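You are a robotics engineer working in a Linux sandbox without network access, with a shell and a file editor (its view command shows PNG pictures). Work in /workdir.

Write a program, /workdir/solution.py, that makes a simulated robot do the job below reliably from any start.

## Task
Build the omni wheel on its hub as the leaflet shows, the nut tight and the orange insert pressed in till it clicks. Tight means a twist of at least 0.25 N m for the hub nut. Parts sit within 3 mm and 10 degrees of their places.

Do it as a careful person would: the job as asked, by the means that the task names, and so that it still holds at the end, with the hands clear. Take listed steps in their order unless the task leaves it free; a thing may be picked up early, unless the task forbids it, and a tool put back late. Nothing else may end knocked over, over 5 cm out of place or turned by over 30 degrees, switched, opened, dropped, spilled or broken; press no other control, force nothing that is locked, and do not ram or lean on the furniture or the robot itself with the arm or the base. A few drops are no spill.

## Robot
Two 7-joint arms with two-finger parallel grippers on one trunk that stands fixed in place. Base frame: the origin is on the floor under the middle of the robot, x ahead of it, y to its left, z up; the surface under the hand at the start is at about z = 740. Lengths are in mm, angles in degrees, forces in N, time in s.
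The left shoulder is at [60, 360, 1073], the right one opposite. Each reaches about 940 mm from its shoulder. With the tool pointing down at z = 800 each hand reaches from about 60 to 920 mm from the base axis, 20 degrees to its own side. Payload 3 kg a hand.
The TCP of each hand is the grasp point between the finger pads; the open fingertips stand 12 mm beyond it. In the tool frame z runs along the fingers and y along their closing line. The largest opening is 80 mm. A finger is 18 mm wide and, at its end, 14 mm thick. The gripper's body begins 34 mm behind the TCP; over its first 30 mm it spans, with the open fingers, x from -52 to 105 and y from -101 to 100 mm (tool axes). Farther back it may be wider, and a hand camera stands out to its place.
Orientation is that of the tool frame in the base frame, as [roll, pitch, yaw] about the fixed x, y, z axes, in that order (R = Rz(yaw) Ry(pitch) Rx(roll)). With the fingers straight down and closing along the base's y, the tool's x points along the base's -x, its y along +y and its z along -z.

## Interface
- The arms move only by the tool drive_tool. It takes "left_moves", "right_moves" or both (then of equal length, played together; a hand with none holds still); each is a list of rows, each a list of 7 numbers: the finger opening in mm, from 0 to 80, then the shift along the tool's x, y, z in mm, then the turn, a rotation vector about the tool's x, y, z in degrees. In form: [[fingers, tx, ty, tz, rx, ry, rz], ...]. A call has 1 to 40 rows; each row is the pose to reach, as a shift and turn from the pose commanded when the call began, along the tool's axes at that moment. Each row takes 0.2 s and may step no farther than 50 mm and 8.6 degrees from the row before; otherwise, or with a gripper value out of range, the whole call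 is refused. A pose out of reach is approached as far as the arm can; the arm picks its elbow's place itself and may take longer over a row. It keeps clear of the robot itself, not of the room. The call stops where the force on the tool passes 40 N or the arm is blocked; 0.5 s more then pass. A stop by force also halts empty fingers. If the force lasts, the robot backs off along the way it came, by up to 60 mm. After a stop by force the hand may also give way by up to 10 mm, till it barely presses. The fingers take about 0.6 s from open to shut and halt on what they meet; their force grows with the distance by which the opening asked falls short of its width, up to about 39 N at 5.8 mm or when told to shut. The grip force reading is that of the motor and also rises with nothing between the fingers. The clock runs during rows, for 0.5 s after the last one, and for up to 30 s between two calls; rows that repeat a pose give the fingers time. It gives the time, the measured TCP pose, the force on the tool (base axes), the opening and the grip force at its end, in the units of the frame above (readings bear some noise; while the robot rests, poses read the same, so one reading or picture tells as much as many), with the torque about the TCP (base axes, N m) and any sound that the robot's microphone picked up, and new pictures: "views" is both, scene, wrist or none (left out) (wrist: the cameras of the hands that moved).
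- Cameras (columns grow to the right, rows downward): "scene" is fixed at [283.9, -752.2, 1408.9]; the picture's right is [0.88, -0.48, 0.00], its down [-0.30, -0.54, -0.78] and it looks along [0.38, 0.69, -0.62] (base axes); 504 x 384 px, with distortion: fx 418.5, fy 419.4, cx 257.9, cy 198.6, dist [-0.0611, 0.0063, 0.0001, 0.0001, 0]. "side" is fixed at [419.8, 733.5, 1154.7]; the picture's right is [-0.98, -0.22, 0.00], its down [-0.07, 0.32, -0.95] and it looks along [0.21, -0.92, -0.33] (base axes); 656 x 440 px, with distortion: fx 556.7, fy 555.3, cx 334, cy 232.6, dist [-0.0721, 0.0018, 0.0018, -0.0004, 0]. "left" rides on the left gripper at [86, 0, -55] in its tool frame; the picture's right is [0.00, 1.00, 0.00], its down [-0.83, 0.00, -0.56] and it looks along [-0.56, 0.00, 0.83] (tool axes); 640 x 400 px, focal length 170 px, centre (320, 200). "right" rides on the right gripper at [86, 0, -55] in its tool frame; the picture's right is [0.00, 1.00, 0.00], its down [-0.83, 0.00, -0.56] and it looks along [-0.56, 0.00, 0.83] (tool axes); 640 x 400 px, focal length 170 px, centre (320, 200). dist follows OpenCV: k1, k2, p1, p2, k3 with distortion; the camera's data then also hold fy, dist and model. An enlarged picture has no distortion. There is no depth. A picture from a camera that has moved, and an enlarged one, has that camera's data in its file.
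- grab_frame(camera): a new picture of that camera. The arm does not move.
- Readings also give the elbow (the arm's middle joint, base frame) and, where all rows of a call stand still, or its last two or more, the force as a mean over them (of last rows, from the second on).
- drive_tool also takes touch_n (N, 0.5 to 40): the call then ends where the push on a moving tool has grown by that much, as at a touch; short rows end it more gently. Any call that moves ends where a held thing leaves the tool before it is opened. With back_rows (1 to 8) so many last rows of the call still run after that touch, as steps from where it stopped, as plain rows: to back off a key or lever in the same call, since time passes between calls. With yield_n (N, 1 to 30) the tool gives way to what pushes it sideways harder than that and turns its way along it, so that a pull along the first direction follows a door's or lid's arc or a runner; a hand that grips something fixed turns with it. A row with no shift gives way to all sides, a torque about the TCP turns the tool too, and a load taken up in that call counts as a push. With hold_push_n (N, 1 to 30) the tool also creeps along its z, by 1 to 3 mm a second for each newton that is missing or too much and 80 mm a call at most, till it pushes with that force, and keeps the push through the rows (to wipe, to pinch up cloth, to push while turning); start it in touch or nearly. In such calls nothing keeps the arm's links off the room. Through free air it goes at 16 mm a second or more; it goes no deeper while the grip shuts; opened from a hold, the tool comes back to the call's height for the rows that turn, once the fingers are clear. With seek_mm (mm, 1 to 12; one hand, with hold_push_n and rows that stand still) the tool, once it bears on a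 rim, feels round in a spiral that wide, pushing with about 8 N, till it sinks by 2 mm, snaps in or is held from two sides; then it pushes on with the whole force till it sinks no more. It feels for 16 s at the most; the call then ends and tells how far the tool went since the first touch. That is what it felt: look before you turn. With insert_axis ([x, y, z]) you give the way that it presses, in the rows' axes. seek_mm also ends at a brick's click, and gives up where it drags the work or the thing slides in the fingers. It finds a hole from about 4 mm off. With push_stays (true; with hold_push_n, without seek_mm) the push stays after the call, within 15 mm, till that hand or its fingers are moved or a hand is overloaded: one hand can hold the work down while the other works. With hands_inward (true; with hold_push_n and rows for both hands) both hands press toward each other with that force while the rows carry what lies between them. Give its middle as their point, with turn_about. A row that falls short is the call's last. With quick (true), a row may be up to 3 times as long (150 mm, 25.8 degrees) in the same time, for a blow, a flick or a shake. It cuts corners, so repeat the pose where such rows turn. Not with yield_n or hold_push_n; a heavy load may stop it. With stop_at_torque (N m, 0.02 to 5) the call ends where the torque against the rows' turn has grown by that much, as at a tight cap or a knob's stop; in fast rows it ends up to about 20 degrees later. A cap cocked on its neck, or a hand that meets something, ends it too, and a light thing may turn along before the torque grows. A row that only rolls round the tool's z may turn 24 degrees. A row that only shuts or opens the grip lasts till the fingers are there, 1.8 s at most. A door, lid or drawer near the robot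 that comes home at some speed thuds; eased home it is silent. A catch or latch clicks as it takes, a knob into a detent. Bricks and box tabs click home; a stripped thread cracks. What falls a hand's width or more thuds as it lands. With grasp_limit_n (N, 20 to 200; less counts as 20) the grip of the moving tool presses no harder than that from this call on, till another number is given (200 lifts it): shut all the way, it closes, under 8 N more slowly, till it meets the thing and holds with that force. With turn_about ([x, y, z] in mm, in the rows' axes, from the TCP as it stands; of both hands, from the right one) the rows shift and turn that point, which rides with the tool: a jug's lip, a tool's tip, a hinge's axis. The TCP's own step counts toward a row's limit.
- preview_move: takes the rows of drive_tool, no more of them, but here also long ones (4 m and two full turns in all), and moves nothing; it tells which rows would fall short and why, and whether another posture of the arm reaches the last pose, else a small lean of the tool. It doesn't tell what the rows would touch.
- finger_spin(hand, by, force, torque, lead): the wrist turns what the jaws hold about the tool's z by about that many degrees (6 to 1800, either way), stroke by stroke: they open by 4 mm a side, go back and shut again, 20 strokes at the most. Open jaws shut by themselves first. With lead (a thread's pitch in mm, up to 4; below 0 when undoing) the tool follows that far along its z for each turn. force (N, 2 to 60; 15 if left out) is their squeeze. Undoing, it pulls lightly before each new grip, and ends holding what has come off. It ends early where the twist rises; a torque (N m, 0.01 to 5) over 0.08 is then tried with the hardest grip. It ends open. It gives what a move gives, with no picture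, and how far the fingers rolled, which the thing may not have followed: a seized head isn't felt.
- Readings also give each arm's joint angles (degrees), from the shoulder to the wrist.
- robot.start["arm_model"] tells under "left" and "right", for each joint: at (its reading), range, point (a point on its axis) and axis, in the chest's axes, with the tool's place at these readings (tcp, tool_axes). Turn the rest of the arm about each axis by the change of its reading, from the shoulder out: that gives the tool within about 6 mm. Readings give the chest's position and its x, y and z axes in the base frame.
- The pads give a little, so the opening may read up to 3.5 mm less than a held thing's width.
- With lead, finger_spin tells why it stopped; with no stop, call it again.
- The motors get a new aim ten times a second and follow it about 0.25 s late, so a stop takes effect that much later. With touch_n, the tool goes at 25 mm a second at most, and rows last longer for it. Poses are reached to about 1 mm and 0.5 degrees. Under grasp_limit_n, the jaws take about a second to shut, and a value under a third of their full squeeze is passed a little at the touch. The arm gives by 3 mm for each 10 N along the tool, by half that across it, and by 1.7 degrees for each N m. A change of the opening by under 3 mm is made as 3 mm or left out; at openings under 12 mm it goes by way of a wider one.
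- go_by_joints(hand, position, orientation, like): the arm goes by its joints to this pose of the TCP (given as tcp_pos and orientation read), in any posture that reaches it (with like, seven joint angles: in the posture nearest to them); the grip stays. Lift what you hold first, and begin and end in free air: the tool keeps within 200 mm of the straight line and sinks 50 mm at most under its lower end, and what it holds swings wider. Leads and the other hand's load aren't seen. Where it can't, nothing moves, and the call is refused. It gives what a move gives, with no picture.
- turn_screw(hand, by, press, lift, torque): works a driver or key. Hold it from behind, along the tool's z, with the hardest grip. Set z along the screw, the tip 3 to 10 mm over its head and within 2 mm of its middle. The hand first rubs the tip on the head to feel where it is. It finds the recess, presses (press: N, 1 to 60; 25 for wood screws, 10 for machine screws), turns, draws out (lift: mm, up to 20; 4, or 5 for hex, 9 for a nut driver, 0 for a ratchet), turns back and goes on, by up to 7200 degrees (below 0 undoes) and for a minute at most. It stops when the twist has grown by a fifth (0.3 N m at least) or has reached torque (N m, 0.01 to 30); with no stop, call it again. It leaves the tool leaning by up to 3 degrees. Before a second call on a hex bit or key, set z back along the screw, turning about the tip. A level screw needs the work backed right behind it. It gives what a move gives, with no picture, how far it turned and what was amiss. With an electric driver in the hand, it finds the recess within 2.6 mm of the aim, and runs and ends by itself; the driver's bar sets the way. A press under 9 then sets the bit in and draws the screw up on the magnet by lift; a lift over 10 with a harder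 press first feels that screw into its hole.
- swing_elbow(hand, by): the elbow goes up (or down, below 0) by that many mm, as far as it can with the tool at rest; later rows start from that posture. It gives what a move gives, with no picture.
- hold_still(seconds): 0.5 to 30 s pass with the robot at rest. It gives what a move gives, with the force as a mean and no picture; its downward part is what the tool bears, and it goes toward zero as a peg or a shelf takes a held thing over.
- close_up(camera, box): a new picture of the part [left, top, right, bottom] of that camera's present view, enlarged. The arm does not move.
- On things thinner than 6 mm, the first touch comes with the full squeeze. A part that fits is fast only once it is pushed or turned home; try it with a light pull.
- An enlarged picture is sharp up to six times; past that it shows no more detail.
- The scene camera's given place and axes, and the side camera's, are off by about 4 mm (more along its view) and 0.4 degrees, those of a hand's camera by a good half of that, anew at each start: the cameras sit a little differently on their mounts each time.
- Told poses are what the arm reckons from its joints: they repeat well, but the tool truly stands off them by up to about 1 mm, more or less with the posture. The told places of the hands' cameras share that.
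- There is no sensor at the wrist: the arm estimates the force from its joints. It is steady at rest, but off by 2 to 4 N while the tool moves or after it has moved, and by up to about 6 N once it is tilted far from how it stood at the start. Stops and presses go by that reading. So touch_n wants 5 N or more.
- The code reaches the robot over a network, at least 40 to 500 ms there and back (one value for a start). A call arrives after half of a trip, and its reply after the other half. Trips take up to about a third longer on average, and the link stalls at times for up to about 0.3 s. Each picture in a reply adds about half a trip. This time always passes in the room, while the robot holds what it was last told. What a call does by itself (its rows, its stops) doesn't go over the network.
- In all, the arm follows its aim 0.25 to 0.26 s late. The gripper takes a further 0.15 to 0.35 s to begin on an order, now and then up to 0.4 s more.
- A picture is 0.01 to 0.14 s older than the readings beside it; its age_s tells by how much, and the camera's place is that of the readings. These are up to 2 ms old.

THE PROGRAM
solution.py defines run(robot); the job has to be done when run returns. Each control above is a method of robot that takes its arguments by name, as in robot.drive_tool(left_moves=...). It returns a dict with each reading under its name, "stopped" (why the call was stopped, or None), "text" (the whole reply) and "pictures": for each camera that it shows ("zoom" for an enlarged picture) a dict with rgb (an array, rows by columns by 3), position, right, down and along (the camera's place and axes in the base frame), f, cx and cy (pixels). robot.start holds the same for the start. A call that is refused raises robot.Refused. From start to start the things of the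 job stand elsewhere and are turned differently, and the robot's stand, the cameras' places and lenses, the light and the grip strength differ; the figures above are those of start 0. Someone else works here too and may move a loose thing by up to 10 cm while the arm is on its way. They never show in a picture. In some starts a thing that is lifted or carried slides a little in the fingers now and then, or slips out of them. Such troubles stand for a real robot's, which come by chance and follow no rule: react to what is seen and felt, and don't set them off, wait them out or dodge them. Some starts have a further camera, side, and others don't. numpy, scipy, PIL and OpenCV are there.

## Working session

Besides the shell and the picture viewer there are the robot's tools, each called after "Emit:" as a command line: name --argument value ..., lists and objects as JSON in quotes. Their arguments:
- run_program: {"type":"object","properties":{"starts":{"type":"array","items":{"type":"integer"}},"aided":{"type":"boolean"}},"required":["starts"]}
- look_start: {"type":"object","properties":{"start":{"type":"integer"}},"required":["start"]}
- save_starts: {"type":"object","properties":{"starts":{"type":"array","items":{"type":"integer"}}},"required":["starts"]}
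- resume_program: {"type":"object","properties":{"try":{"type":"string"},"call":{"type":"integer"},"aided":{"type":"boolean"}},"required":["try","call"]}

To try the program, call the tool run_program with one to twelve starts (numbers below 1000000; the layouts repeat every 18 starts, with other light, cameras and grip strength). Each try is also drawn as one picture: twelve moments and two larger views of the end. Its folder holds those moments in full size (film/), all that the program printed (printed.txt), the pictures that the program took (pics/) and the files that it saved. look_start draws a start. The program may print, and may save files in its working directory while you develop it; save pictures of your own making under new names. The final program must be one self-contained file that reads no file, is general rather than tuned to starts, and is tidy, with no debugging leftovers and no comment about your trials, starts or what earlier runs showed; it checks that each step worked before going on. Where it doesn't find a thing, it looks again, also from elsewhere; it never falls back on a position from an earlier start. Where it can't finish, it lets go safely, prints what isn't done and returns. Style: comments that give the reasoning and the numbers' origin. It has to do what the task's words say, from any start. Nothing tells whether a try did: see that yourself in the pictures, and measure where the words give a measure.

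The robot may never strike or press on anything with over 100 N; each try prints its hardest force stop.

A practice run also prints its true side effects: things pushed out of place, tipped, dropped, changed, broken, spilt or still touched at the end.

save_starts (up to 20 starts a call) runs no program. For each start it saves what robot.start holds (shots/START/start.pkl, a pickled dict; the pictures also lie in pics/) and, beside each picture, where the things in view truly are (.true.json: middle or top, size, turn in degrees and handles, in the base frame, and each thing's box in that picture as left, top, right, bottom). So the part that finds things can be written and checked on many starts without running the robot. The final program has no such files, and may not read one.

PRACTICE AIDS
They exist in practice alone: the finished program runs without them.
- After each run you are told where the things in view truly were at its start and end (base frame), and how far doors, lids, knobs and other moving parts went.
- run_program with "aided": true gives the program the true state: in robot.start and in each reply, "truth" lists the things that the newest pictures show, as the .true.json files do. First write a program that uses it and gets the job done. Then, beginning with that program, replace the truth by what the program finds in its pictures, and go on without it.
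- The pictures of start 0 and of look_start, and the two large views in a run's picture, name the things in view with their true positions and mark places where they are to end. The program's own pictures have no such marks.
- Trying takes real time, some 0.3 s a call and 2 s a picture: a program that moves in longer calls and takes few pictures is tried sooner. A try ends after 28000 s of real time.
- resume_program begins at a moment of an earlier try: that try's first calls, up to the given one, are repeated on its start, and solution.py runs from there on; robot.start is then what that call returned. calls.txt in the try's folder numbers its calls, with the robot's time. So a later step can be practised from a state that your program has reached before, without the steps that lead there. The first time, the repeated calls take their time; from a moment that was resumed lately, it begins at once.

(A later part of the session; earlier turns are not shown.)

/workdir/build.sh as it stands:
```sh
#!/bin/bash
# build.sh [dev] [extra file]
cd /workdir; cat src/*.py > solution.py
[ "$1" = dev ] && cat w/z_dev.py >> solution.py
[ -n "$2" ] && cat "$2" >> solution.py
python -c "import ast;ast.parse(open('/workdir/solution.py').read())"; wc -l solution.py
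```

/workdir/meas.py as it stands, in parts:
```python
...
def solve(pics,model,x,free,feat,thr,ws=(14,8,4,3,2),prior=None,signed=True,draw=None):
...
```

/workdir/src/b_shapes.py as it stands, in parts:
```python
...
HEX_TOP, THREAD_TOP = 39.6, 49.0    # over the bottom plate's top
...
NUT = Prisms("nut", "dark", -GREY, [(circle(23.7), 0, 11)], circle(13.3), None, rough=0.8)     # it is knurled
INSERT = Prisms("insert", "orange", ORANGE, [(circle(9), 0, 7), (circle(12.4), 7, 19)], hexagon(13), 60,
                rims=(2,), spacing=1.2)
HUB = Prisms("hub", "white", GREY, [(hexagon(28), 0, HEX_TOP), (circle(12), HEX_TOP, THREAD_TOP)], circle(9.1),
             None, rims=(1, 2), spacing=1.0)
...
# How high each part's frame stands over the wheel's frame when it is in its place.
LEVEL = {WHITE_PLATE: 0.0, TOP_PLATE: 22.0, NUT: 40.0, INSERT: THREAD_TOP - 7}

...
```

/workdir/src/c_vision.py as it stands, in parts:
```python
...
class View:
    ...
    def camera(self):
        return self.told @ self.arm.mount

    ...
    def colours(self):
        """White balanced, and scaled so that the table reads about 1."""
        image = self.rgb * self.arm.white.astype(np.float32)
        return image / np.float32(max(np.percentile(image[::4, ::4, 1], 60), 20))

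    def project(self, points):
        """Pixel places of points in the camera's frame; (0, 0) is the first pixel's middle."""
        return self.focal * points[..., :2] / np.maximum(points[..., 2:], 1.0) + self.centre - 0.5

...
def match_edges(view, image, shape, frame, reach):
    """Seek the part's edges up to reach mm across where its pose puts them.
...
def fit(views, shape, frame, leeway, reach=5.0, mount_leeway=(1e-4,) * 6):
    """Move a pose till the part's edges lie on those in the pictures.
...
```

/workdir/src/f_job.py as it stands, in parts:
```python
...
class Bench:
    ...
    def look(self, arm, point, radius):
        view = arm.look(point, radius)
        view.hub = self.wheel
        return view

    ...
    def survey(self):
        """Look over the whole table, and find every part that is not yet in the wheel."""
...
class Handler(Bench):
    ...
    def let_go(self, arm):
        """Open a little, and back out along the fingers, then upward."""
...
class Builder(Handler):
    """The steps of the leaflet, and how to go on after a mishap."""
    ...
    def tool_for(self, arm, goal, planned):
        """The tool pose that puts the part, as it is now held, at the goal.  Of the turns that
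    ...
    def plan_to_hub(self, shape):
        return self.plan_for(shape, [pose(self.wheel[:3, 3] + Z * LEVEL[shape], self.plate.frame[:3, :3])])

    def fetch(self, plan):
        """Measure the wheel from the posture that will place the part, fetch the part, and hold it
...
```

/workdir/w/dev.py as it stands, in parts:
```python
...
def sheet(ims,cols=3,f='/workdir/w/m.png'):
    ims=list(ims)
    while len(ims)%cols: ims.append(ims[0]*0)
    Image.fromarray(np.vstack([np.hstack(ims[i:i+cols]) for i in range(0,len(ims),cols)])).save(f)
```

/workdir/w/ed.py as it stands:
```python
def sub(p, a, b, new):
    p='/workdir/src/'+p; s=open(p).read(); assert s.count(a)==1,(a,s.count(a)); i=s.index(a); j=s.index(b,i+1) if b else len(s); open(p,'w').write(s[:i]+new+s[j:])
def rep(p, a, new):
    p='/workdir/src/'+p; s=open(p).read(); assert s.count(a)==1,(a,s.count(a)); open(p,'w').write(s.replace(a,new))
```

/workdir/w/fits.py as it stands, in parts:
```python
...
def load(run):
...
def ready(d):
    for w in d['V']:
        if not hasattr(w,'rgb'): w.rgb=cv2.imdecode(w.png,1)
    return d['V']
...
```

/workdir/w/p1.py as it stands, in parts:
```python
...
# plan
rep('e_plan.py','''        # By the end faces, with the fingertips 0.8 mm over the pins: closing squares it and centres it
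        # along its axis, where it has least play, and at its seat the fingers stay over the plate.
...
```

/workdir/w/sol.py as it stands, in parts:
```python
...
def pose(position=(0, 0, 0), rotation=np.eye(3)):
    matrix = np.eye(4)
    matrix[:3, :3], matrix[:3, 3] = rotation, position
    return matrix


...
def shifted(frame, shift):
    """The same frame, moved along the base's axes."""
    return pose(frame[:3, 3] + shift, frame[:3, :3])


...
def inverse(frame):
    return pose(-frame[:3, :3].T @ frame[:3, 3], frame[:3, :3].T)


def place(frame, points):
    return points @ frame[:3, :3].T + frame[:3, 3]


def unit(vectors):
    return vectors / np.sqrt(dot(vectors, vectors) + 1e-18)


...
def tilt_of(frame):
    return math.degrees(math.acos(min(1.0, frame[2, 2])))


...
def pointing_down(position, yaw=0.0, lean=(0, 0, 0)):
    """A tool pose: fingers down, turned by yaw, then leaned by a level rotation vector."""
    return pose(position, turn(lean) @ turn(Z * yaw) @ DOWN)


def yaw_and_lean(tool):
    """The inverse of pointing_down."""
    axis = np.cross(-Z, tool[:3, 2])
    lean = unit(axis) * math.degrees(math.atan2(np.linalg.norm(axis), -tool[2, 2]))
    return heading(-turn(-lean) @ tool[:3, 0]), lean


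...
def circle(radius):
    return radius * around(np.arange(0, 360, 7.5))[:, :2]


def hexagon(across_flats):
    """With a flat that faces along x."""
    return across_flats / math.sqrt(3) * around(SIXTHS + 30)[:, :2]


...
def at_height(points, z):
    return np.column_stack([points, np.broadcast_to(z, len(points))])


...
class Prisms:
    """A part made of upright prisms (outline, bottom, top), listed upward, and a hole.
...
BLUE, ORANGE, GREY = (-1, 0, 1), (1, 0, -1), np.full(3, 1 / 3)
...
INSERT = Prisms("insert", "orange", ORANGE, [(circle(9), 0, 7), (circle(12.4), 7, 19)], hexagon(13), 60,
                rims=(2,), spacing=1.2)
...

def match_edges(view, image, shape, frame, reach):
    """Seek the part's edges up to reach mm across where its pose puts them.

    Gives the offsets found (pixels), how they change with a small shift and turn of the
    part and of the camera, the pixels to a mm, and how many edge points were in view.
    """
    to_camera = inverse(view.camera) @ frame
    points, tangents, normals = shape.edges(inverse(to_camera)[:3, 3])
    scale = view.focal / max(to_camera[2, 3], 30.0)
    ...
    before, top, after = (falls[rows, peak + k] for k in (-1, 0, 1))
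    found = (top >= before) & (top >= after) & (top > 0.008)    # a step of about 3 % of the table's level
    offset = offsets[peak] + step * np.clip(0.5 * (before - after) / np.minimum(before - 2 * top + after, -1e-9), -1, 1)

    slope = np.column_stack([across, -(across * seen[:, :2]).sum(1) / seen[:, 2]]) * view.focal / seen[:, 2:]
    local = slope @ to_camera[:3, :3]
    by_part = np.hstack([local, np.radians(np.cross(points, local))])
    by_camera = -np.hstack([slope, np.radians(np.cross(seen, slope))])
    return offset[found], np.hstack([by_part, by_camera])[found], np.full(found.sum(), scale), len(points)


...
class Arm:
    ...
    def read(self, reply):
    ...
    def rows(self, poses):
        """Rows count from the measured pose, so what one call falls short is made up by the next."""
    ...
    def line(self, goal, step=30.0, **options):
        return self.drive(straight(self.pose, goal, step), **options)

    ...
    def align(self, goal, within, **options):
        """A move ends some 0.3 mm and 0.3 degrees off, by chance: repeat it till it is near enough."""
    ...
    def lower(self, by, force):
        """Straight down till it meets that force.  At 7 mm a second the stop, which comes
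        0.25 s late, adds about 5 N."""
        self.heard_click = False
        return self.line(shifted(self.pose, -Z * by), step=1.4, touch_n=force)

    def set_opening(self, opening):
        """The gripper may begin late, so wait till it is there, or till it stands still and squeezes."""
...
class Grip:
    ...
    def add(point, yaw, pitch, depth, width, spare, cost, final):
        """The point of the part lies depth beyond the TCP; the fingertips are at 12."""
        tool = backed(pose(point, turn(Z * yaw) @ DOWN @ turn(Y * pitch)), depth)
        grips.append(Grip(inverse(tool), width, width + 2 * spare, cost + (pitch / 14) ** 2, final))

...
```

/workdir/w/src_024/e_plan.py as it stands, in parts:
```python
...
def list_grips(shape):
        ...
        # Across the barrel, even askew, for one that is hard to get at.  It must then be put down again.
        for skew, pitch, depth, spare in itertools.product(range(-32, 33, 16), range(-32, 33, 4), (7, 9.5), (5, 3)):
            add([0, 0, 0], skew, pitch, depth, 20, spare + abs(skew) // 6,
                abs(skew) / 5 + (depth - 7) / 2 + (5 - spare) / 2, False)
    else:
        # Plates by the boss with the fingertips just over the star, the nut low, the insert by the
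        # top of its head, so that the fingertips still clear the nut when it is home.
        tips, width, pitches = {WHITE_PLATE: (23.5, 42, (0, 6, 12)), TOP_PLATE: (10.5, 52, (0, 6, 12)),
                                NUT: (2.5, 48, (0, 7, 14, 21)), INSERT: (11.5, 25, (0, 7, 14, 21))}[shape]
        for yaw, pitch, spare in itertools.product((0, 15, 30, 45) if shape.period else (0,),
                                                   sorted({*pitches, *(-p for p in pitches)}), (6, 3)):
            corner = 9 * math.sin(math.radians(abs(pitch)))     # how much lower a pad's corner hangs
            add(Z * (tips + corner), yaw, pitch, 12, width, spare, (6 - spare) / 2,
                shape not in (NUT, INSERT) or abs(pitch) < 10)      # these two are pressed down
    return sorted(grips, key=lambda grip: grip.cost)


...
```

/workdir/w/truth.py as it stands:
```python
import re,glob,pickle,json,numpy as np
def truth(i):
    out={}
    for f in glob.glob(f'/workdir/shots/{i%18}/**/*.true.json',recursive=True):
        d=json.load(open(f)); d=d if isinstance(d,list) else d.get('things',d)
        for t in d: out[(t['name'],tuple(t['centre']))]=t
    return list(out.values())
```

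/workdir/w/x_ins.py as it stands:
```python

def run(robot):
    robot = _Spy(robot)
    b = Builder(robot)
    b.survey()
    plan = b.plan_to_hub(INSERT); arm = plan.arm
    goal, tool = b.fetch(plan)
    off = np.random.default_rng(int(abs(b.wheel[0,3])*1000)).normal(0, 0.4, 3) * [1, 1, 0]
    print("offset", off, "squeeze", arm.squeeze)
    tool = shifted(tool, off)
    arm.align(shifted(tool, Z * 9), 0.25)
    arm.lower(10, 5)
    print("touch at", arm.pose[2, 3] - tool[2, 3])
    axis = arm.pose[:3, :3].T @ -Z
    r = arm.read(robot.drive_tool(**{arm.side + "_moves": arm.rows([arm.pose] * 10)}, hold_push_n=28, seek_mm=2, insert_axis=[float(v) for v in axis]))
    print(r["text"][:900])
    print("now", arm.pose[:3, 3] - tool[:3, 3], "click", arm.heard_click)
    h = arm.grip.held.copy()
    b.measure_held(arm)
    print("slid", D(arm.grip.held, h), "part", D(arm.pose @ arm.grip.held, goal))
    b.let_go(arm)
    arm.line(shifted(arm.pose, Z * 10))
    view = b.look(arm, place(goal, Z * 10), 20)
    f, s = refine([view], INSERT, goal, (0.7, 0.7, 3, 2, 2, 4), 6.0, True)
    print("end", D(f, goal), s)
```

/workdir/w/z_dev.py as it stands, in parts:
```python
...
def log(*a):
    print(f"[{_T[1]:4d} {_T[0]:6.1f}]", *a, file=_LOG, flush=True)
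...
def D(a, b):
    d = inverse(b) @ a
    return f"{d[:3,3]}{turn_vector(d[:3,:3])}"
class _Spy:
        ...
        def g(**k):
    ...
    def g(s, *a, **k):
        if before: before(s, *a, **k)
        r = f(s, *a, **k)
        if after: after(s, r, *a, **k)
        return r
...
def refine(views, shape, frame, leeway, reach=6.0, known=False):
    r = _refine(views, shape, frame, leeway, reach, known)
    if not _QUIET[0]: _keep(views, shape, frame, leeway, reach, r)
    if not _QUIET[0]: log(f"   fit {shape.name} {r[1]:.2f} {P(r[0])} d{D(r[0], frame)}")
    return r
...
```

```bash
cd /workdir && python - <<'E'
s=open('w/x_ins.py').read()
a=s.index('    axis = ')
s=s[:a]+'''    b.let_go(arm)
    def see(name):
        view = b.look(arm, place(goal, Z * 10), 20)
        f, s = max((refine([view], INSERT, shifted(goal, Z * z), (0.7, 0.7, 3, 4, 4, 4), 4.0, True) for z in (0, 5)), key=lambda r: r[1])
        print(name, D(f, goal), round(s, 2))
    see("released")
    top = pointing_down(place(goal, Z * (INSERT.top + 12)), yaw_and_lean(arm.pose)[0])
    arm.set_opening(0)
    arm.align(shifted(top, Z * 8), 0.5)
    arm.lower(10, 5)
    print("tips at", arm.pose[:3, 3] - top[:3, 3])
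    for k in range(2):
        r = arm.read(robot.drive_tool(**{arm.side + "_moves": arm.rows([arm.pose] * 12)}, hold_push_n=28))
        print("now", arm.pose[:3, 3] - top[:3, 3], "click", arm.heard_click, r["stopped"], r[arm.side + "_ft_force"], r.get(arm.side + "_mean force"), r["time"])
        if arm.heard_click: break
    arm.line(shifted(top, Z * 20), step=5)
    arm.opening = 60.0
    arm.line(shifted(top, Z * 30))
    see("end")
'''
open('w/x_ins3.py','w').write(s)
E
./build.sh dev w/x_ins3.py
```

```text
1733 solution.py
```

Emit:
run_program --starts '[6,8,11,9,15]'

```text
start 6: the program ran to its end; ended at 136 s after 71 calls; force stops 0; side effects: none; picture: runs/027_start6/film.png
truly, at the start (base frame, mm): white middle plate middle [794.0, 227.0, 755.0], turned -89.0 degrees; blue top plate middle [765.0, -203.0, 749.0], turned -122.0 degrees; red roller middle [431.0, 55.0, 750.0], turned 10.0 degrees; red roller middle [798.0, -73.0, 750.0], turned 98.0 degrees; red roller middle [454.0, -45.0, 750.0], turned 68.0 degrees; red roller middle [645.0, 325.0, 750.0], turned -85.0 degrees; red roller middle [412.0, 155.0, 750.0], turned 12.0 degrees; red roller middle [701.0, 222.0, 750.0], turned 168.0 degrees; red roller middle [523.0, -50.0, 750.0], turned -179.0 degrees; red roller middle [644.0, -263.0, 750.0], turned 114.0 degrees; red roller middle [580.0, -6.0, 750.0], turned 21.0 degrees; red roller middle [638.0, -321.0, 750.0], turned 73.0 degrees; red roller middle [482.0, 93.0, 750.0], turned 174.0 degrees; red roller middle [482.0, -139.0, 750.0], turned 29.0 degrees; hub nut middle [596.0, 66.0, 745.0], turned -117.0 degrees; orange hub insert middle [480.0, 188.0, 749.0], turned -9.0 degrees
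truly, at the end (base frame, mm): white middle plate middle [794.0, 227.0, 755.0], turned -89.0 degrees; blue top plate middle [765.0, -203.0, 749.0], turned -122.0 degrees; red roller middle [431.0, 55.0, 750.0], turned 10.0 degrees; red roller middle [798.0, -73.0, 750.0], turned 98.0 degrees; red roller middle [454.0, -45.0, 750.0], turned 68.0 degrees; red roller middle [645.0, 325.0, 750.0], turned -85.0 degrees; red roller middle [412.0, 155.0, 750.0], turned 12.0 degrees; red roller middle [701.0, 222.0, 750.0], turned 168.0 degrees; red roller middle [523.0, -50.0, 750.0], turned -179.0 degrees; red roller middle [644.0, -263.0, 750.0], turned 114.0 degrees; red roller middle [580.0, -6.0, 750.0], turned 21.0 degrees; red roller middle [638.0, -321.0, 750.0], turned 73.0 degrees; red roller middle [482.0, 93.0, 750.0], turned 174.0 degrees; red roller middle [482.0, -139.0, 750.0], turned 29.0 degrees; hub nut middle [596.0, 66.0, 745.0], turned -117.0 degrees; orange hub insert middle [691.0, 12.0, 828.0], turned -28.0 degrees
offset [ 0.29 -0.18  0.  ] squeeze 38.9
touch at 5.349925965778311
released [0.45 0.   2.36][-5.36 19.15 -0.25] 0.91
tips at [ 0.03 -0.02  7.75]
now [ 1.33 -2.62  6.65] click False None [-6.3, 0.6, 29.0] [-5.38, 0.37, 24.76] 130.7
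now [ 1.33 -2.62  6.65] click False None [-5.7, 0.3, 27.6] [-5.78, 0.35, 28.0] 133.6
end [ 0.19 -0.1   3.  ][-7.84 10.3  -0.11] 0.59

start 8: the program ran to its end; ended at 159 s after 77 calls; force stops 0; side effects: none; picture: runs/027_start8/film.png
truly, at the start (base frame, mm): white middle plate middle [769.0, 56.0, 755.0], turned -85.0 degrees; blue top plate middle [773.0, -254.0, 749.0], turned -106.0 degrees; red roller middle [433.0, -44.0, 750.0], turned 108.0 degrees; red roller middle [518.0, 16.0, 750.0], turned 69.0 degrees; red roller middle [529.0, -230.0, 750.0], turned 49.0 degrees; red roller middle [460.0, 35.0, 750.0], turned -18.0 degrees; red roller middle [511.0, 173.0, 750.0], turned -164.0 degrees; red roller middle [657.0, 172.0, 753.0], turned 3.0 degrees; red roller middle [479.0, -337.0, 750.0], turned -11.0 degrees; red roller middle [827.0, -50.0, 750.0], turned -7.0 degrees; red roller middle [566.0, -391.0, 750.0], turned -20.0 degrees; red roller middle [580.0, -115.0, 750.0], turned -6.0 degrees; red roller middle [423.0, -134.0, 750.0], turned 134.0 degrees; red roller middle [761.0, -385.0, 750.0], turned 162.0 degrees; hub nut middle [517.0, -116.0, 745.0], turned -63.0 degrees; orange hub insert middle [503.0, -234.0, 749.0], turned 65.0 degrees
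truly, at the end (base frame, mm): white middle plate middle [769.0, 56.0, 755.0], turned -85.0 degrees; blue top plate middle [773.0, -254.0, 749.0], turned -106.0 degrees; red roller middle [433.0, -44.0, 750.0], turned 108.0 degrees; red roller middle [518.0, 16.0, 750.0], turned 69.0 degrees; red roller middle [531.0, -227.0, 750.0], turned 46.0 degrees; red roller middle [460.0, 35.0, 750.0], turned -18.0 degrees; red roller middle [511.0, 173.0, 750.0], turned -164.0 degrees; red roller middle [657.0, 172.0, 753.0], turned 3.0 degrees; red roller middle [479.0, -337.0, 750.0], turned -11.0 degrees; red roller middle [827.0, -50.0, 750.0], turned -7.0 degrees; red roller middle [566.0, -391.0, 750.0], turned -20.0 degrees; red roller middle [580.0, -115.0, 750.0], turned -6.0 degrees; red roller middle [423.0, -134.0, 750.0], turned 134.0 degrees; red roller middle [761.0, -385.0, 750.0], turned 162.0 degrees; hub nut middle [517.0, -116.0, 745.0], turned -63.0 degrees; orange hub insert middle [690.0, -90.0, 825.0], turned 80.0 degrees
offset [ 0.04 -0.2  -0.  ] squeeze 25.2
touch at 3.927265743631665
released [ 0.66  0.14 -0.13][-0.16 -0.37 -8.96] 0.93
tips at [0.26 0.1  1.09]
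now [ 0.36 -0.1  -0.31] click True None [-8.5, 6.7, 28.4] [-6.87, 5.68, 24.17] 154.9
end [ 0.91 -0.06 -1.52][-0.16 -0.34 -7.96] 0.95

start 11: the program ran to its end; ended at 150 s after 78 calls; force stops 1, the hardest at 40 N; side effects: none; picture: runs/027_start11/film.png
truly, at the start (base frame, mm): white middle plate middle [753.0, 151.0, 755.0], turned -87.0 degrees; blue top plate middle [756.0, -227.0, 749.0], turned 4.0 degrees; red roller middle [761.0, 254.0, 750.0], turned -63.0 degrees; red roller middle [813.0, 29.0, 750.0], turned 133.0 degrees; red roller middle [793.0, -37.0, 750.0], turned 66.0 degrees; red roller middle [505.0, 145.0, 750.0], turned -64.0 degrees; red roller middle [553.0, -47.0, 750.0], turned -17.0 degrees; red roller middle [654.0, 313.0, 750.0], turned -107.0 degrees; red roller middle [419.0, -98.0, 750.0], turned -12.0 degrees; red roller middle [504.0, -248.0, 750.0], turned -33.0 degrees; red roller middle [461.0, -48.0, 750.0], turned 7.0 degrees; red roller middle [606.0, -189.0, 758.0], turned -62.0 degrees; red roller middle [514.0, -133.0, 750.0], turned 131.0 degrees; red roller middle [731.0, -334.0, 750.0], turned 54.0 degrees; hub nut middle [523.0, 57.0, 745.0], turned -33.0 degrees; orange hub insert middle [712.0, -93.0, 749.0], turned -90.0 degrees
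truly, at the end (base frame, mm): white middle plate middle [753.0, 151.0, 755.0], turned -87.0 degrees; blue top plate middle [756.0, -227.0, 749.0], turned 4.0 degrees; red roller middle [761.0, 254.0, 750.0], turned -63.0 degrees; red roller middle [813.0, 29.0, 750.0], turned 133.0 degrees; red roller middle [793.0, -37.0, 750.0], turned 66.0 degrees; red roller middle [505.0, 145.0, 750.0], turned -64.0 degrees; red roller middle [553.0, -47.0, 750.0], turned -17.0 degrees; red roller middle [654.0, 313.0, 750.0], turned -107.0 degrees; red roller middle [419.0, -98.0, 750.0], turned -12.0 degrees; red roller middle [504.0, -248.0, 750.0], turned -33.0 degrees; red roller middle [461.0, -48.0, 750.0], turned 7.0 degrees; red roller middle [606.0, -189.0, 758.0], turned -62.0 degrees; red roller middle [514.0, -133.0, 750.0], turned 131.0 degrees; red roller middle [731.0, -334.0, 750.0], turned 54.0 degrees; hub nut middle [523.0, 57.0, 745.0], turned -33.0 degrees; orange hub insert middle [690.0, 11.0, 825.0], turned -89.0 degrees
offset [0.74 0.58 0.  ] squeeze 23.7
touch at 5.229391128572615
released [0.98 1.07 1.56][-14.29   2.66   3.58] 0.94
tips at [ 0.17 -0.67  6.45]
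now [ 2.17 -1.17 -0.05] click True stopped in row 5 (right hand): the force on the tool passed its limit at 40 N (the readings are from after the stop); the commanded pose is now the measured one [-0.4, -1.2, 1.4] [-1.94, -3.22, 12.51] 146.2
end [ 0.54  1.   -1.64][ 0.35 -0.7   1.43] 1.0

start 9: the program ran to its end; ended at 168 s after 88 calls; force stops 0; side effects: none; picture: runs/027_start9/film.png
truly, at the start (base frame, mm): white middle plate middle [778.0, 190.0, 755.0], turned -14.0 degrees; blue top plate middle [788.0, -276.0, 749.0], turned -180.0 degrees; red roller middle [460.0, 50.0, 750.0], turned -125.0 degrees; red roller middle [531.0, 247.0, 750.0], turned -158.0 degrees; red roller middle [457.0, 141.0, 750.0], turned -162.0 degrees; red roller middle [517.0, -39.0, 750.0], turned -61.0 degrees; red roller middle [564.0, 340.0, 750.0], turned -43.0 degrees; red roller middle [715.0, 299.0, 750.0], turned 87.0 degrees; red roller middle [661.0, -261.0, 750.0], turned 137.0 degrees; red roller middle [624.0, -325.0, 750.0], turned -85.0 degrees; red roller middle [514.0, -145.0, 750.0], turned -158.0 degrees; red roller middle [534.0, 123.0, 750.0], turned -113.0 degrees; red roller middle [478.0, -231.0, 750.0], turned 141.0 degrees; red roller middle [585.0, -32.0, 750.0], turned -29.0 degrees; hub nut middle [554.0, 50.0, 745.0], turned 151.0 degrees; orange hub insert middle [827.0, -27.0, 749.0], turned 99.0 degrees
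truly, at the end (base frame, mm): white middle plate middle [778.0, 190.0, 755.0], turned -14.0 degrees; blue top plate middle [788.0, -276.0, 749.0], turned -180.0 degrees; red roller middle [460.0, 50.0, 750.0], turned -125.0 degrees; red roller middle [531.0, 247.0, 750.0], turned -158.0 degrees; red roller middle [457.0, 141.0, 750.0], turned -162.0 degrees; red roller middle [517.0, -39.0, 750.0], turned -61.0 degrees; red roller middle [564.0, 340.0, 750.0], turned -43.0 degrees; red roller middle [715.0, 299.0, 750.0], turned 87.0 degrees; red roller middle [661.0, -261.0, 750.0], turned 137.0 degrees; red roller middle [624.0, -325.0, 750.0], turned -85.0 degrees; red roller middle [514.0, -145.0, 750.0], turned -158.0 degrees; red roller middle [534.0, 123.0, 750.0], turned -113.0 degrees; red roller middle [478.0, -231.0, 750.0], turned 141.0 degrees; red roller middle [585.0, -32.0, 750.0], turned -29.0 degrees; hub nut middle [554.0, 50.0, 745.0], turned 151.0 degrees; orange hub insert middle [690.0, 10.0, 825.0], turned 158.0 degrees
offset [-0.14  0.63 -0.  ] squeeze 26.7
touch at 5.007308081318911
released [0.69 1.04 1.76][-7.79  5.3   8.45] 0.52
tips at [ 0.44 -0.38  6.62]
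now [0.34 0.52 0.02] click True None [-10.4, -5.3, 27.3] [-8.34, -4.4, 22.64] 164.8
end [ 0.61  0.41 -1.35][ 0.22 -0.58  6.03] 0.95

start 15: the program ran to its end; ended at 142 s after 76 calls; force stops 0; side effects: none; picture: runs/027_start15/film.png
truly, at the start (base frame, mm): white middle plate middle [764.0, 379.0, 755.0], turned 147.0 degrees; blue top plate middle [799.0, -116.0, 749.0], turned 179.0 degrees; red roller middle [494.0, 244.0, 750.0], turned -92.0 degrees; red roller middle [501.0, 203.0, 750.0], turned -99.0 degrees; red roller middle [754.0, 212.0, 750.0], turned -44.0 degrees; red roller middle [824.0, 189.0, 750.0], turned 180.0 degrees; red roller middle [793.0, 99.0, 750.0], turned -79.0 degrees; red roller middle [720.0, 220.0, 750.0], turned 146.0 degrees; red roller middle [675.0, -229.0, 750.0], turned -93.0 degrees; red roller middle [615.0, -205.0, 750.0], turned 20.0 degrees; red roller middle [529.0, 138.0, 750.0], turned -98.0 degrees; red roller middle [496.0, -37.0, 750.0], turned 98.0 degrees; red roller middle [738.0, 14.0, 750.0], turned -5.0 degrees; red roller middle [444.0, 188.0, 750.0], turned -11.0 degrees; hub nut middle [608.0, 148.0, 745.0], turned -143.0 degrees; orange hub insert middle [522.0, 51.0, 749.0], turned -28.0 degrees
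truly, at the end (base frame, mm): white middle plate middle [764.0, 379.0, 755.0], turned 147.0 degrees; blue top plate middle [799.0, -116.0, 749.0], turned 179.0 degrees; red roller middle [494.0, 244.0, 750.0], turned -92.0 degrees; red roller middle [501.0, 203.0, 750.0], turned -99.0 degrees; red roller middle [754.0, 212.0, 750.0], turned -44.0 degrees; red roller middle [824.0, 189.0, 750.0], turned 180.0 degrees; red roller middle [793.0, 99.0, 750.0], turned -79.0 degrees; red roller middle [720.0, 220.0, 750.0], turned 146.0 degrees; red roller middle [675.0, -229.0, 750.0], turned -93.0 degrees; red roller middle [615.0, -205.0, 750.0], turned 20.0 degrees; red roller middle [529.0, 138.0, 750.0], turned -98.0 degrees; red roller middle [496.0, -37.0, 750.0], turned 98.0 degrees; red roller middle [738.0, 14.0, 750.0], turned -5.0 degrees; red roller middle [444.0, 188.0, 750.0], turned -11.0 degrees; hub nut middle [608.0, 148.0, 745.0], turned -143.0 degrees; orange hub insert middle [690.0, 110.0, 825.0], turned -22.0 degrees
offset [ 0.57 -0.61 -0.  ] squeeze 25.1
touch at 5.047270932990273
released [ 1.07 -0.1  -0.2 ][-0.12 -0.54  9.18] 0.94
tips at [0.92 0.09 1.43]
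now [1.22 0.19 0.23] click True None [-13.8, 5.6, 29.4] [-10.23, 3.95, 24.55] 138.6
end [ 1.45  0.27 -1.53][ 0.23 -0.57  9.31] 0.94
```

```bash
cd /workdir/w && python - <<'E'
from truth import truth
for t in truth(0):
    if 'insert' in t['name'] or 'nut' in t['name'] or 'hub' in t['name']: print({k:v for k,v in t.items() if k!='box'})
E
cat > t_cal.py <<'E'
from fits import *
import glob,os
from scipy.optimize import minimize
D=[]
for r in sorted(glob.glob('/workdir/runs/02[4-7]*')):
    F=load(os.path.basename(r)); seen=set()
    for d in F:
        if d['shape']=='insert' and d['call'] not in seen and d['result'][1]>0.55:
            seen.add(d['call']); ready(d); lw=tuple(d['leeway'])
            d['kind']='table' if lw[0]==6 else 'hand' if lw[0]==2 else 'home'
            d['run']=os.path.basename(r)
            d['V'][0].hub=None
            D.append(d)
pickle.dump(D,open('/workdir/data/insert_views.pkl','wb'))
print(collections.Counter(d['kind'] for d in D))
E
python t_cal.py; python fits.py 027_start8 68 024_start17 407 024_start6 360 024_start9 466 2>&1 | tail -1; grep "fit insert" ../runs/027_start8/log.txt
```

```text
{'name': 'hub nut', 'centre': [518.0, -298.0, 745.0], 'size': [48.0, 48.0, 11.0], 'yaw': -81.0, 'tilt': 0, 'foot_top_z': [740.0, 751.0]}
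{'name': 'orange hub insert', 'centre': [813.0, -63.0, 749.0], 'size': [25.0, 25.0, 19.0], 'yaw': -60.0, 'tilt': 0, 'foot_top_z': [740.0, 759.0]}
Counter({'table': 35, 'hand': 35, 'home': 32})
IndexError: list index out of range
[  51  118.6]    fit insert 0.97 [ 503.72 -234.87  738.89] h4.1 t1.1 d[-0.55 -1.15 -1.19][ 0.16 -1.09  0.17]
[  58  131.0]    fit insert 0.91 [691.43 -92.46 831.04] h31.6 t1.2 d[-0.16 -1.36 -1.16][-0.24 -0.9   2.21]
[  70  145.6]    fit insert 0.93 [690.35 -90.95 815.38] h21.1 t0.4 d[ 0.66  0.14 -0.13][-0.16 -0.37 -8.96]
[  70  145.6]    fit insert 0.93 [690.34 -90.96 815.4 ] h21.1 t0.4 d[ 0.65  0.14 -5.11][-0.16 -0.35 -8.94]
[  77  158.2]    fit insert 0.95 [690.66 -90.99 813.98] h22.1 t0.4 d[ 0.91 -0.06 -1.52][-0.16 -0.34 -7.96]
[  77  158.2]    fit insert 0.95 [690.64 -91.01 814.01] h22.1 t0.4 d[ 0.88 -0.06 -6.5 ][-0.17 -0.33 -7.99]
```

```bash
cd /workdir/w && cat > t_cal2.py <<'E'
from fits import *
D=pickle.load(open('/workdir/data/insert_views.pkl','rb'))
H=[d for d in D if d['kind']=='hand']
ims=[]
for d in (H[3],H[20]):
    v=d['V'][0]; im=cv2.resize(v.rgb,None,fx=3,fy=3,interpolation=cv2.INTER_CUBIC)
    im=np.clip(255*(im/255.)**0.7,0,255).astype(np.uint8)
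    f=d['result'][0]; tc=inverse(v.camera)@f
    for r,z in((9,0),(9,7),(12.4,7),(12.4,19)):
        for u in v.project(place(tc,at_height(circle(r),z))): cv2.circle(im,(int((u[0]+.5)*3),int((u[1]+.5)*3)),2,(0,255,0),-1)
    ims.append(im[:,480:1440])
sheet(ims,2)
E
python t_cal2.py
```

```text
(no output)
```

View /workdir/w/m.png

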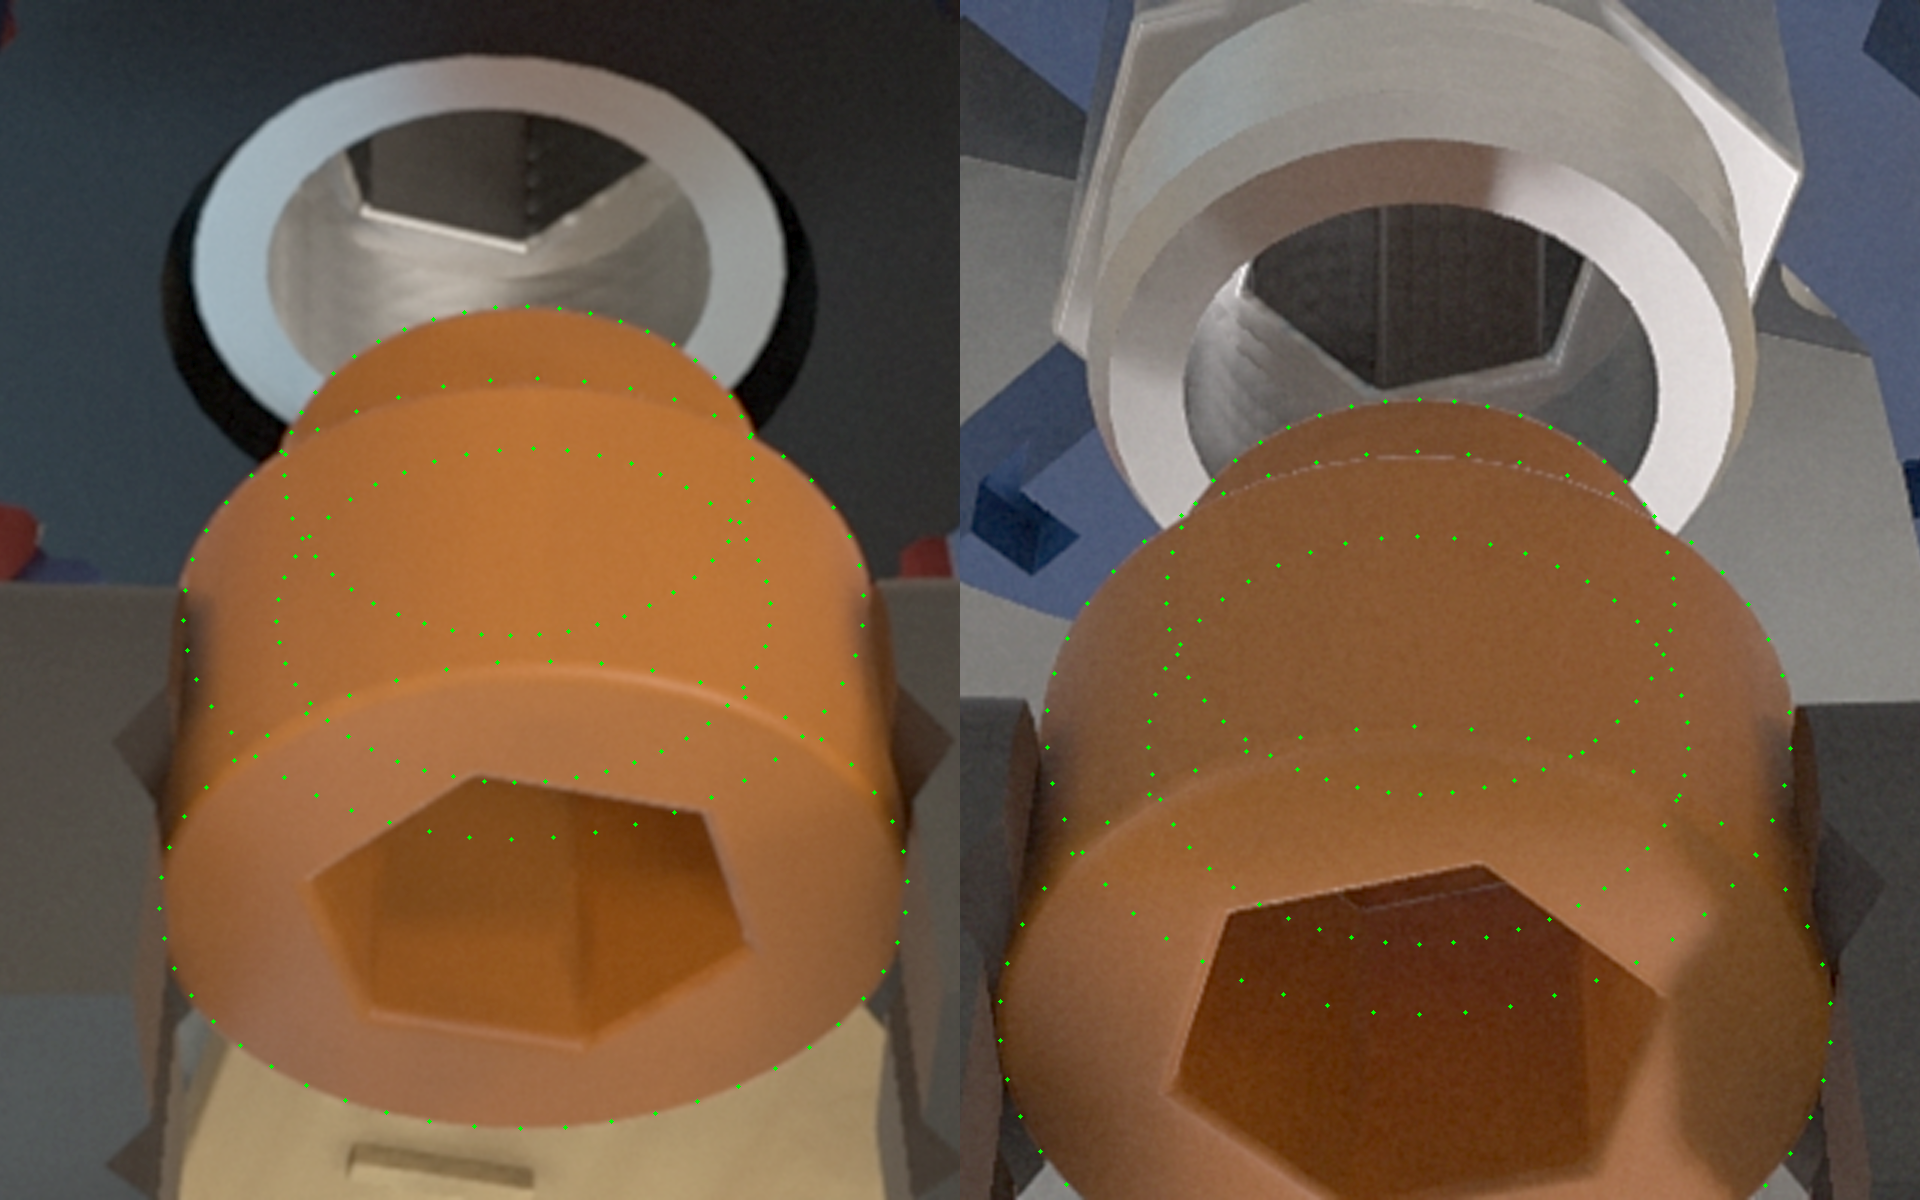

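```bash
cd /workdir/w && cat > t_cal3.py <<'E'
from fits import *
from scipy.optimize import least_squares
D=pickle.load(open('/workdir/data/insert_views.pkl','rb'))
D=[d for d in D if d['result'][1]>0.7 and tilt_of(d['result'][0])<3]
def mk(p):
    s=Prisms("insert","orange",ORANGE,[(circle(p[0]),p[1],p[2]),(circle(p[3]),p[2],p[4])],hexagon(p[5]),60,rims=(2,),spacing=1.2); return s
def stats(p,verbose=True):
    S=mk(p); out=collections.defaultdict(list); res=collections.defaultdict(list)
    for d in D:
        v=d['V'][0]; f0=d['result'][0]
        f,s=fit([v],S,f0,(5,5,5,5,5,5),1.5); f,s=fit([v],S,f,(5,5,5,5,5,5),1.0)
        zt={'table':740.0,'home':815.3}.get(d['kind'],f0[2,3])
        cam=unit((v.camera[:3,3]-f[:3,3])*[1,1,0])
        o,sl,sc,n=match_edges(v,v.colours@S.tint.astype(np.float32),S,f,0.5)
        out[d['kind']].append((f[2,3]-zt,np.degrees(f[:3,2]@cam),s,np.median(abs(o/sc)),np.sqrt(np.mean(np.minimum(abs(o/sc),0.25)**2))))
    for k,a in out.items(): print(p,k,len(a),np.median(a,0).round(3).tolist(),np.std(a,0)[:2])
    return out
if __name__=='__main__':
    for p in eval(sys.argv[1]): stats(p)
E
python t_cal3.py "[(9,0,7,12.4,19,13),(8.8,0,7.2,12.3,19,13),(8.8,0.2,7.2,12.2,19,13),(8.8,0.2,7.3,12.3,18.9,12.8)]"
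```

```text
(9, 0, 7, 12.4, 19, 13) table 35 [-1.222, 0.835, 0.923, 0.055, 0.107] [0.4  0.38]
(9, 0, 7, 12.4, 19, 13) hand 32 [0.005, 1.068, 0.929, 0.059, 0.125] [0.95 0.81]
(9, 0, 7, 12.4, 19, 13) home 17 [-1.496, 0.922, 0.871, 0.073, 0.127] [0.66 0.19]
(8.8, 0, 7.2, 12.3, 19, 13) table 35 [-0.263, 0.531, 0.904, 0.051, 0.106] [0.41 0.41]
(8.8, 0, 7.2, 12.3, 19, 13) hand 32 [0.562, 0.877, 0.914, 0.063, 0.126] [1.39 1.33]
(8.8, 0, 7.2, 12.3, 19, 13) home 17 [-0.573, 0.567, 0.855, 0.058, 0.118] [0.66 0.21]
(8.8, 0.2, 7.2, 12.2, 19, 13) table 35 [0.43, 0.393, 0.92, 0.052, 0.107] [0.45 0.44]
(8.8, 0.2, 7.2, 12.2, 19, 13) hand 32 [0.972, 0.786, 0.924, 0.06, 0.121] [1.28 1.18]
(8.8, 0.2, 7.2, 12.2, 19, 13) home 17 [0.129, 0.446, 0.862, 0.061, 0.122] [0.65 0.23]
(8.8, 0.2, 7.3, 12.3, 18.9, 12.8) table 35 [0.237, 0.496, 0.898, 0.039, 0.106] [0.41 0.26]
(8.8, 0.2, 7.3, 12.3, 18.9, 12.8) hand 32 [0.961, 0.801, 0.909, 0.048, 0.119] [1.16 1.11]
(8.8, 0.2, 7.3, 12.3, 18.9, 12.8) home 17 [-0.172, 0.719, 0.873, 0.055, 0.115] [0.66 0.2 ]
```

```bash
cd /workdir/w && cat > t_cal4.py <<'E'
from fits import *
import sol, inspect
src=inspect.getsource(sol.match_edges).replace("return offset[found], np.hstack([by_part, by_camera])[found], np.full(found.sum(), scale), len(points)","return offset[found], by_part[found], scale, points[found], normals[found]")
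exec(src.replace("def match_edges","def me2"),sol.__dict__); me2=sol.me2
D=pickle.load(open('/workdir/data/insert_views.pkl','rb'))
D=[d for d in D if d['result'][1]>0.7 and tilt_of(d['result'][0])<3]
def mk(p): return Prisms("insert","orange",ORANGE,[(circle(p[0]),p[1],p[2]),(circle(p[3]),p[2],p[4])],hexagon(p[5]),60,rims=(2,),spacing=1.2)
p=np.array([8.85,0.1,7.2,12.25,18.9,12.9])
fr=[d['result'][0] for d in D]
for it in range(4):
    S=mk(p); A=np.zeros((6,6)); b=np.zeros(6); st=collections.defaultdict(list); cls=collections.defaultdict(list)
    for i,d in enumerate(D):
        v=d['V'][0]; f,s=fit([v],S,fr[i],(5,5,5,5,5,5),1.2); fr[i]=f
        o,sl,sc,P,N=me2(v,v.colours@S.tint.astype(np.float32),S,f,0.6)
        r=np.linalg.norm(P[:,:2],axis=1); shank=(abs(r-p[0])<.1); head=r>11; hole=~shank&~head
        J=np.zeros((len(o),6)); rad=(sl[:,:3]*N).sum(1)
        J[shank,0]=rad[shank]; J[shank&(P[:,2]<1),1]=sl[shank&(P[:,2]<1),2]
        m=abs(P[:,2]-p[2])<.01; J[m,2]=sl[m,2]; J[head,3]=rad[head]; m=P[:,2]>15; J[m,4]=sl[m,2]; J[hole,5]=-rad[hole]/2
        for n,m in(('shank',shank),('headlow',head&(P[:,2]<10)),('headtop',head&(P[:,2]>10)),('hole',hole)): cls[d['kind'],n]+=list(o[m]/sc)
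        w=1/(1+(o/sc/0.1)**2)/(0.15*sc)**2/3
        F=np.hstack([J,sl]); H=(F.T*w)@F; g=(F.T*w)@o
        zt={'table':740.0,'home':815.3}.get(d['kind']); tv=f[:3,:3].T@np.cross(f[:3,2],Z)*57.3
        if zt: H[8,8]+=1/.5**2; g[8]+=(zt-f[2,3])/.5**2
        sg=.25 if zt else 1.0
        for k in(0,1): H[9+k,9+k]+=1/sg**2; g[9+k]+=tv[k]/sg**2
        H[6:,6:]+=np.eye(6)*1e-3
        K=H[:6,6:]@np.linalg.inv(H[6:,6:]); A+=H[:6,:6]-K@H[6:,:6]; b+=g[:6]-K@g[6:]
        cam=unit((v.camera[:3,3]-f[:3,3])*[1,1,0]); st[d['kind']].append((f[2,3]-(zt or 0),np.degrees(f[:3,2]@cam),s))
    A[4,4]+=1/.01**2; b[4]+=(19-p[4])/.01**2
    print(p.round(2),{k:np.median(a,0).round(2).tolist() for k,a in st.items()})
    p=p+np.linalg.solve(A,b)
print(p, np.sqrt(np.diag(np.linalg.inv(A)))); print({k:round(float(np.median(a)),3) for k,a in cls.items() if a})
E
python t_cal4.py
```

```text
[ 8.85  0.1   7.2  12.25 18.9  12.9 ] {'table': [0.27, 0.63, 0.9], 'hand': [833.09, 0.94, 0.92], 'home': [0.09, 0.57, 0.85]}
[ 8.92  0.58  7.58 12.32 19.   12.99] {'table': [0.08, 0.08, 0.9], 'hand': [833.08, 0.44, 0.92], 'home': [-0.17, 0.24, 0.86]}
[ 8.94  0.66  7.65 12.33 19.   13.01] {'table': [-0.01, -0.04, 0.9], 'hand': [833.12, 0.32, 0.92], 'home': [-0.16, 0.17, 0.87]}
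[ 8.95  0.69  7.66 12.33 19.   13.01] {'table': [-0.03, -0.04, 0.89], 'hand': [833.13, 0.31, 0.93], 'home': [-0.13, 0.11, 0.86]}
[ 8.95  0.7   7.66 12.33 19.   13.02] [0.03 0.05 0.03 0.01 0.01 0.02]
{('table', 'shank'): -0.005, ('table', 'headlow'): 0.009, ('table', 'headtop'): -0.002, ('table', 'hole'): 0.006, ('hand', 'shank'): 0.006, ('hand', 'headlow'): -0.004, ('hand', 'headtop'): -0.0, ('hand', 'hole'): -0.014, ('home', 'shank'): -0.152, ('home', 'headlow'): 0.002, ('home', 'headtop'): 0.003, ('home', 'hole'): 0.006}
```

```bash
cd /workdir && PYTHONPATH=w python - <<'E'
from ed import *
rep('b_shapes.py','[(circle(9), 0, 7), (circle(12.4), 7, 19)]','[(circle(8.95), 0, 6.95), (circle(12.33), 6.95, 18.3)]')
rep('b_shapes.py','INSERT: THREAD_TOP - 7}','INSERT: THREAD_TOP - 6.5}')
rep('e_plan.py','INSERT: (11.5, 25,','INSERT: (7.5, 25,')
E
cat > w/x_ins4.py <<'E'

def run(robot):
    robot = _Spy(robot)
    b = Builder(robot)
    b.survey()
    plan = b.plan_to_hub(INSERT); arm = plan.arm
    goal, tool = b.fetch(plan)
    rng = np.random.default_rng(1)
    hub = goal @ pose(-Z * LEVEL[INSERT])
    out = []
    for k in range(45):
        off = rng.normal(0, 0.35, 3) * [1, 1, 0]
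        tool = b.tool_for(arm, goal, plan.put)
        arm.align(shifted(tool, off + Z * 8.5), 0.3)
        view = arm.look(place(goal, Z * 12), 17)
        f, s = refine([view], INSERT, arm.pose @ arm.grip.held, (1, 1, 0.5, 1, 1, 3), 2.0, True)
        h, s2 = refine([view], HUB, hub, (1, 1, 0.1, 1e-3, 1e-3, 1e-3), 1.5, True)
        arm.grip.held = inverse(arm.pose) @ f
        p0 = arm.pose.copy()
        st = arm.lower(6, 5)
        out.append(dict(f=f, h=h, p0=p0, p1=arm.pose.copy(), goal=goal, st=bool(st), s=s, s2=s2))
        log("PROBE", k, "rel", (f[:3, 3] - h[:3, 3])[:2], "goalrel", f[:3, 3] - goal[:3, 3], "moved", arm.pose[:3, 3] - p0[:3, 3], bool(st), round(s, 2), round(s2, 2), round(tilt_of(f), 1))
        arm.line(shifted(arm.pose, Z * (p0[2, 3] - arm.pose[2, 3] + 0.5)), step=2)
    _pickle.dump(out, open("probes.pkl", "wb"))
E
./build.sh dev w/x_ins4.py
```

```text
1725 solution.py
```

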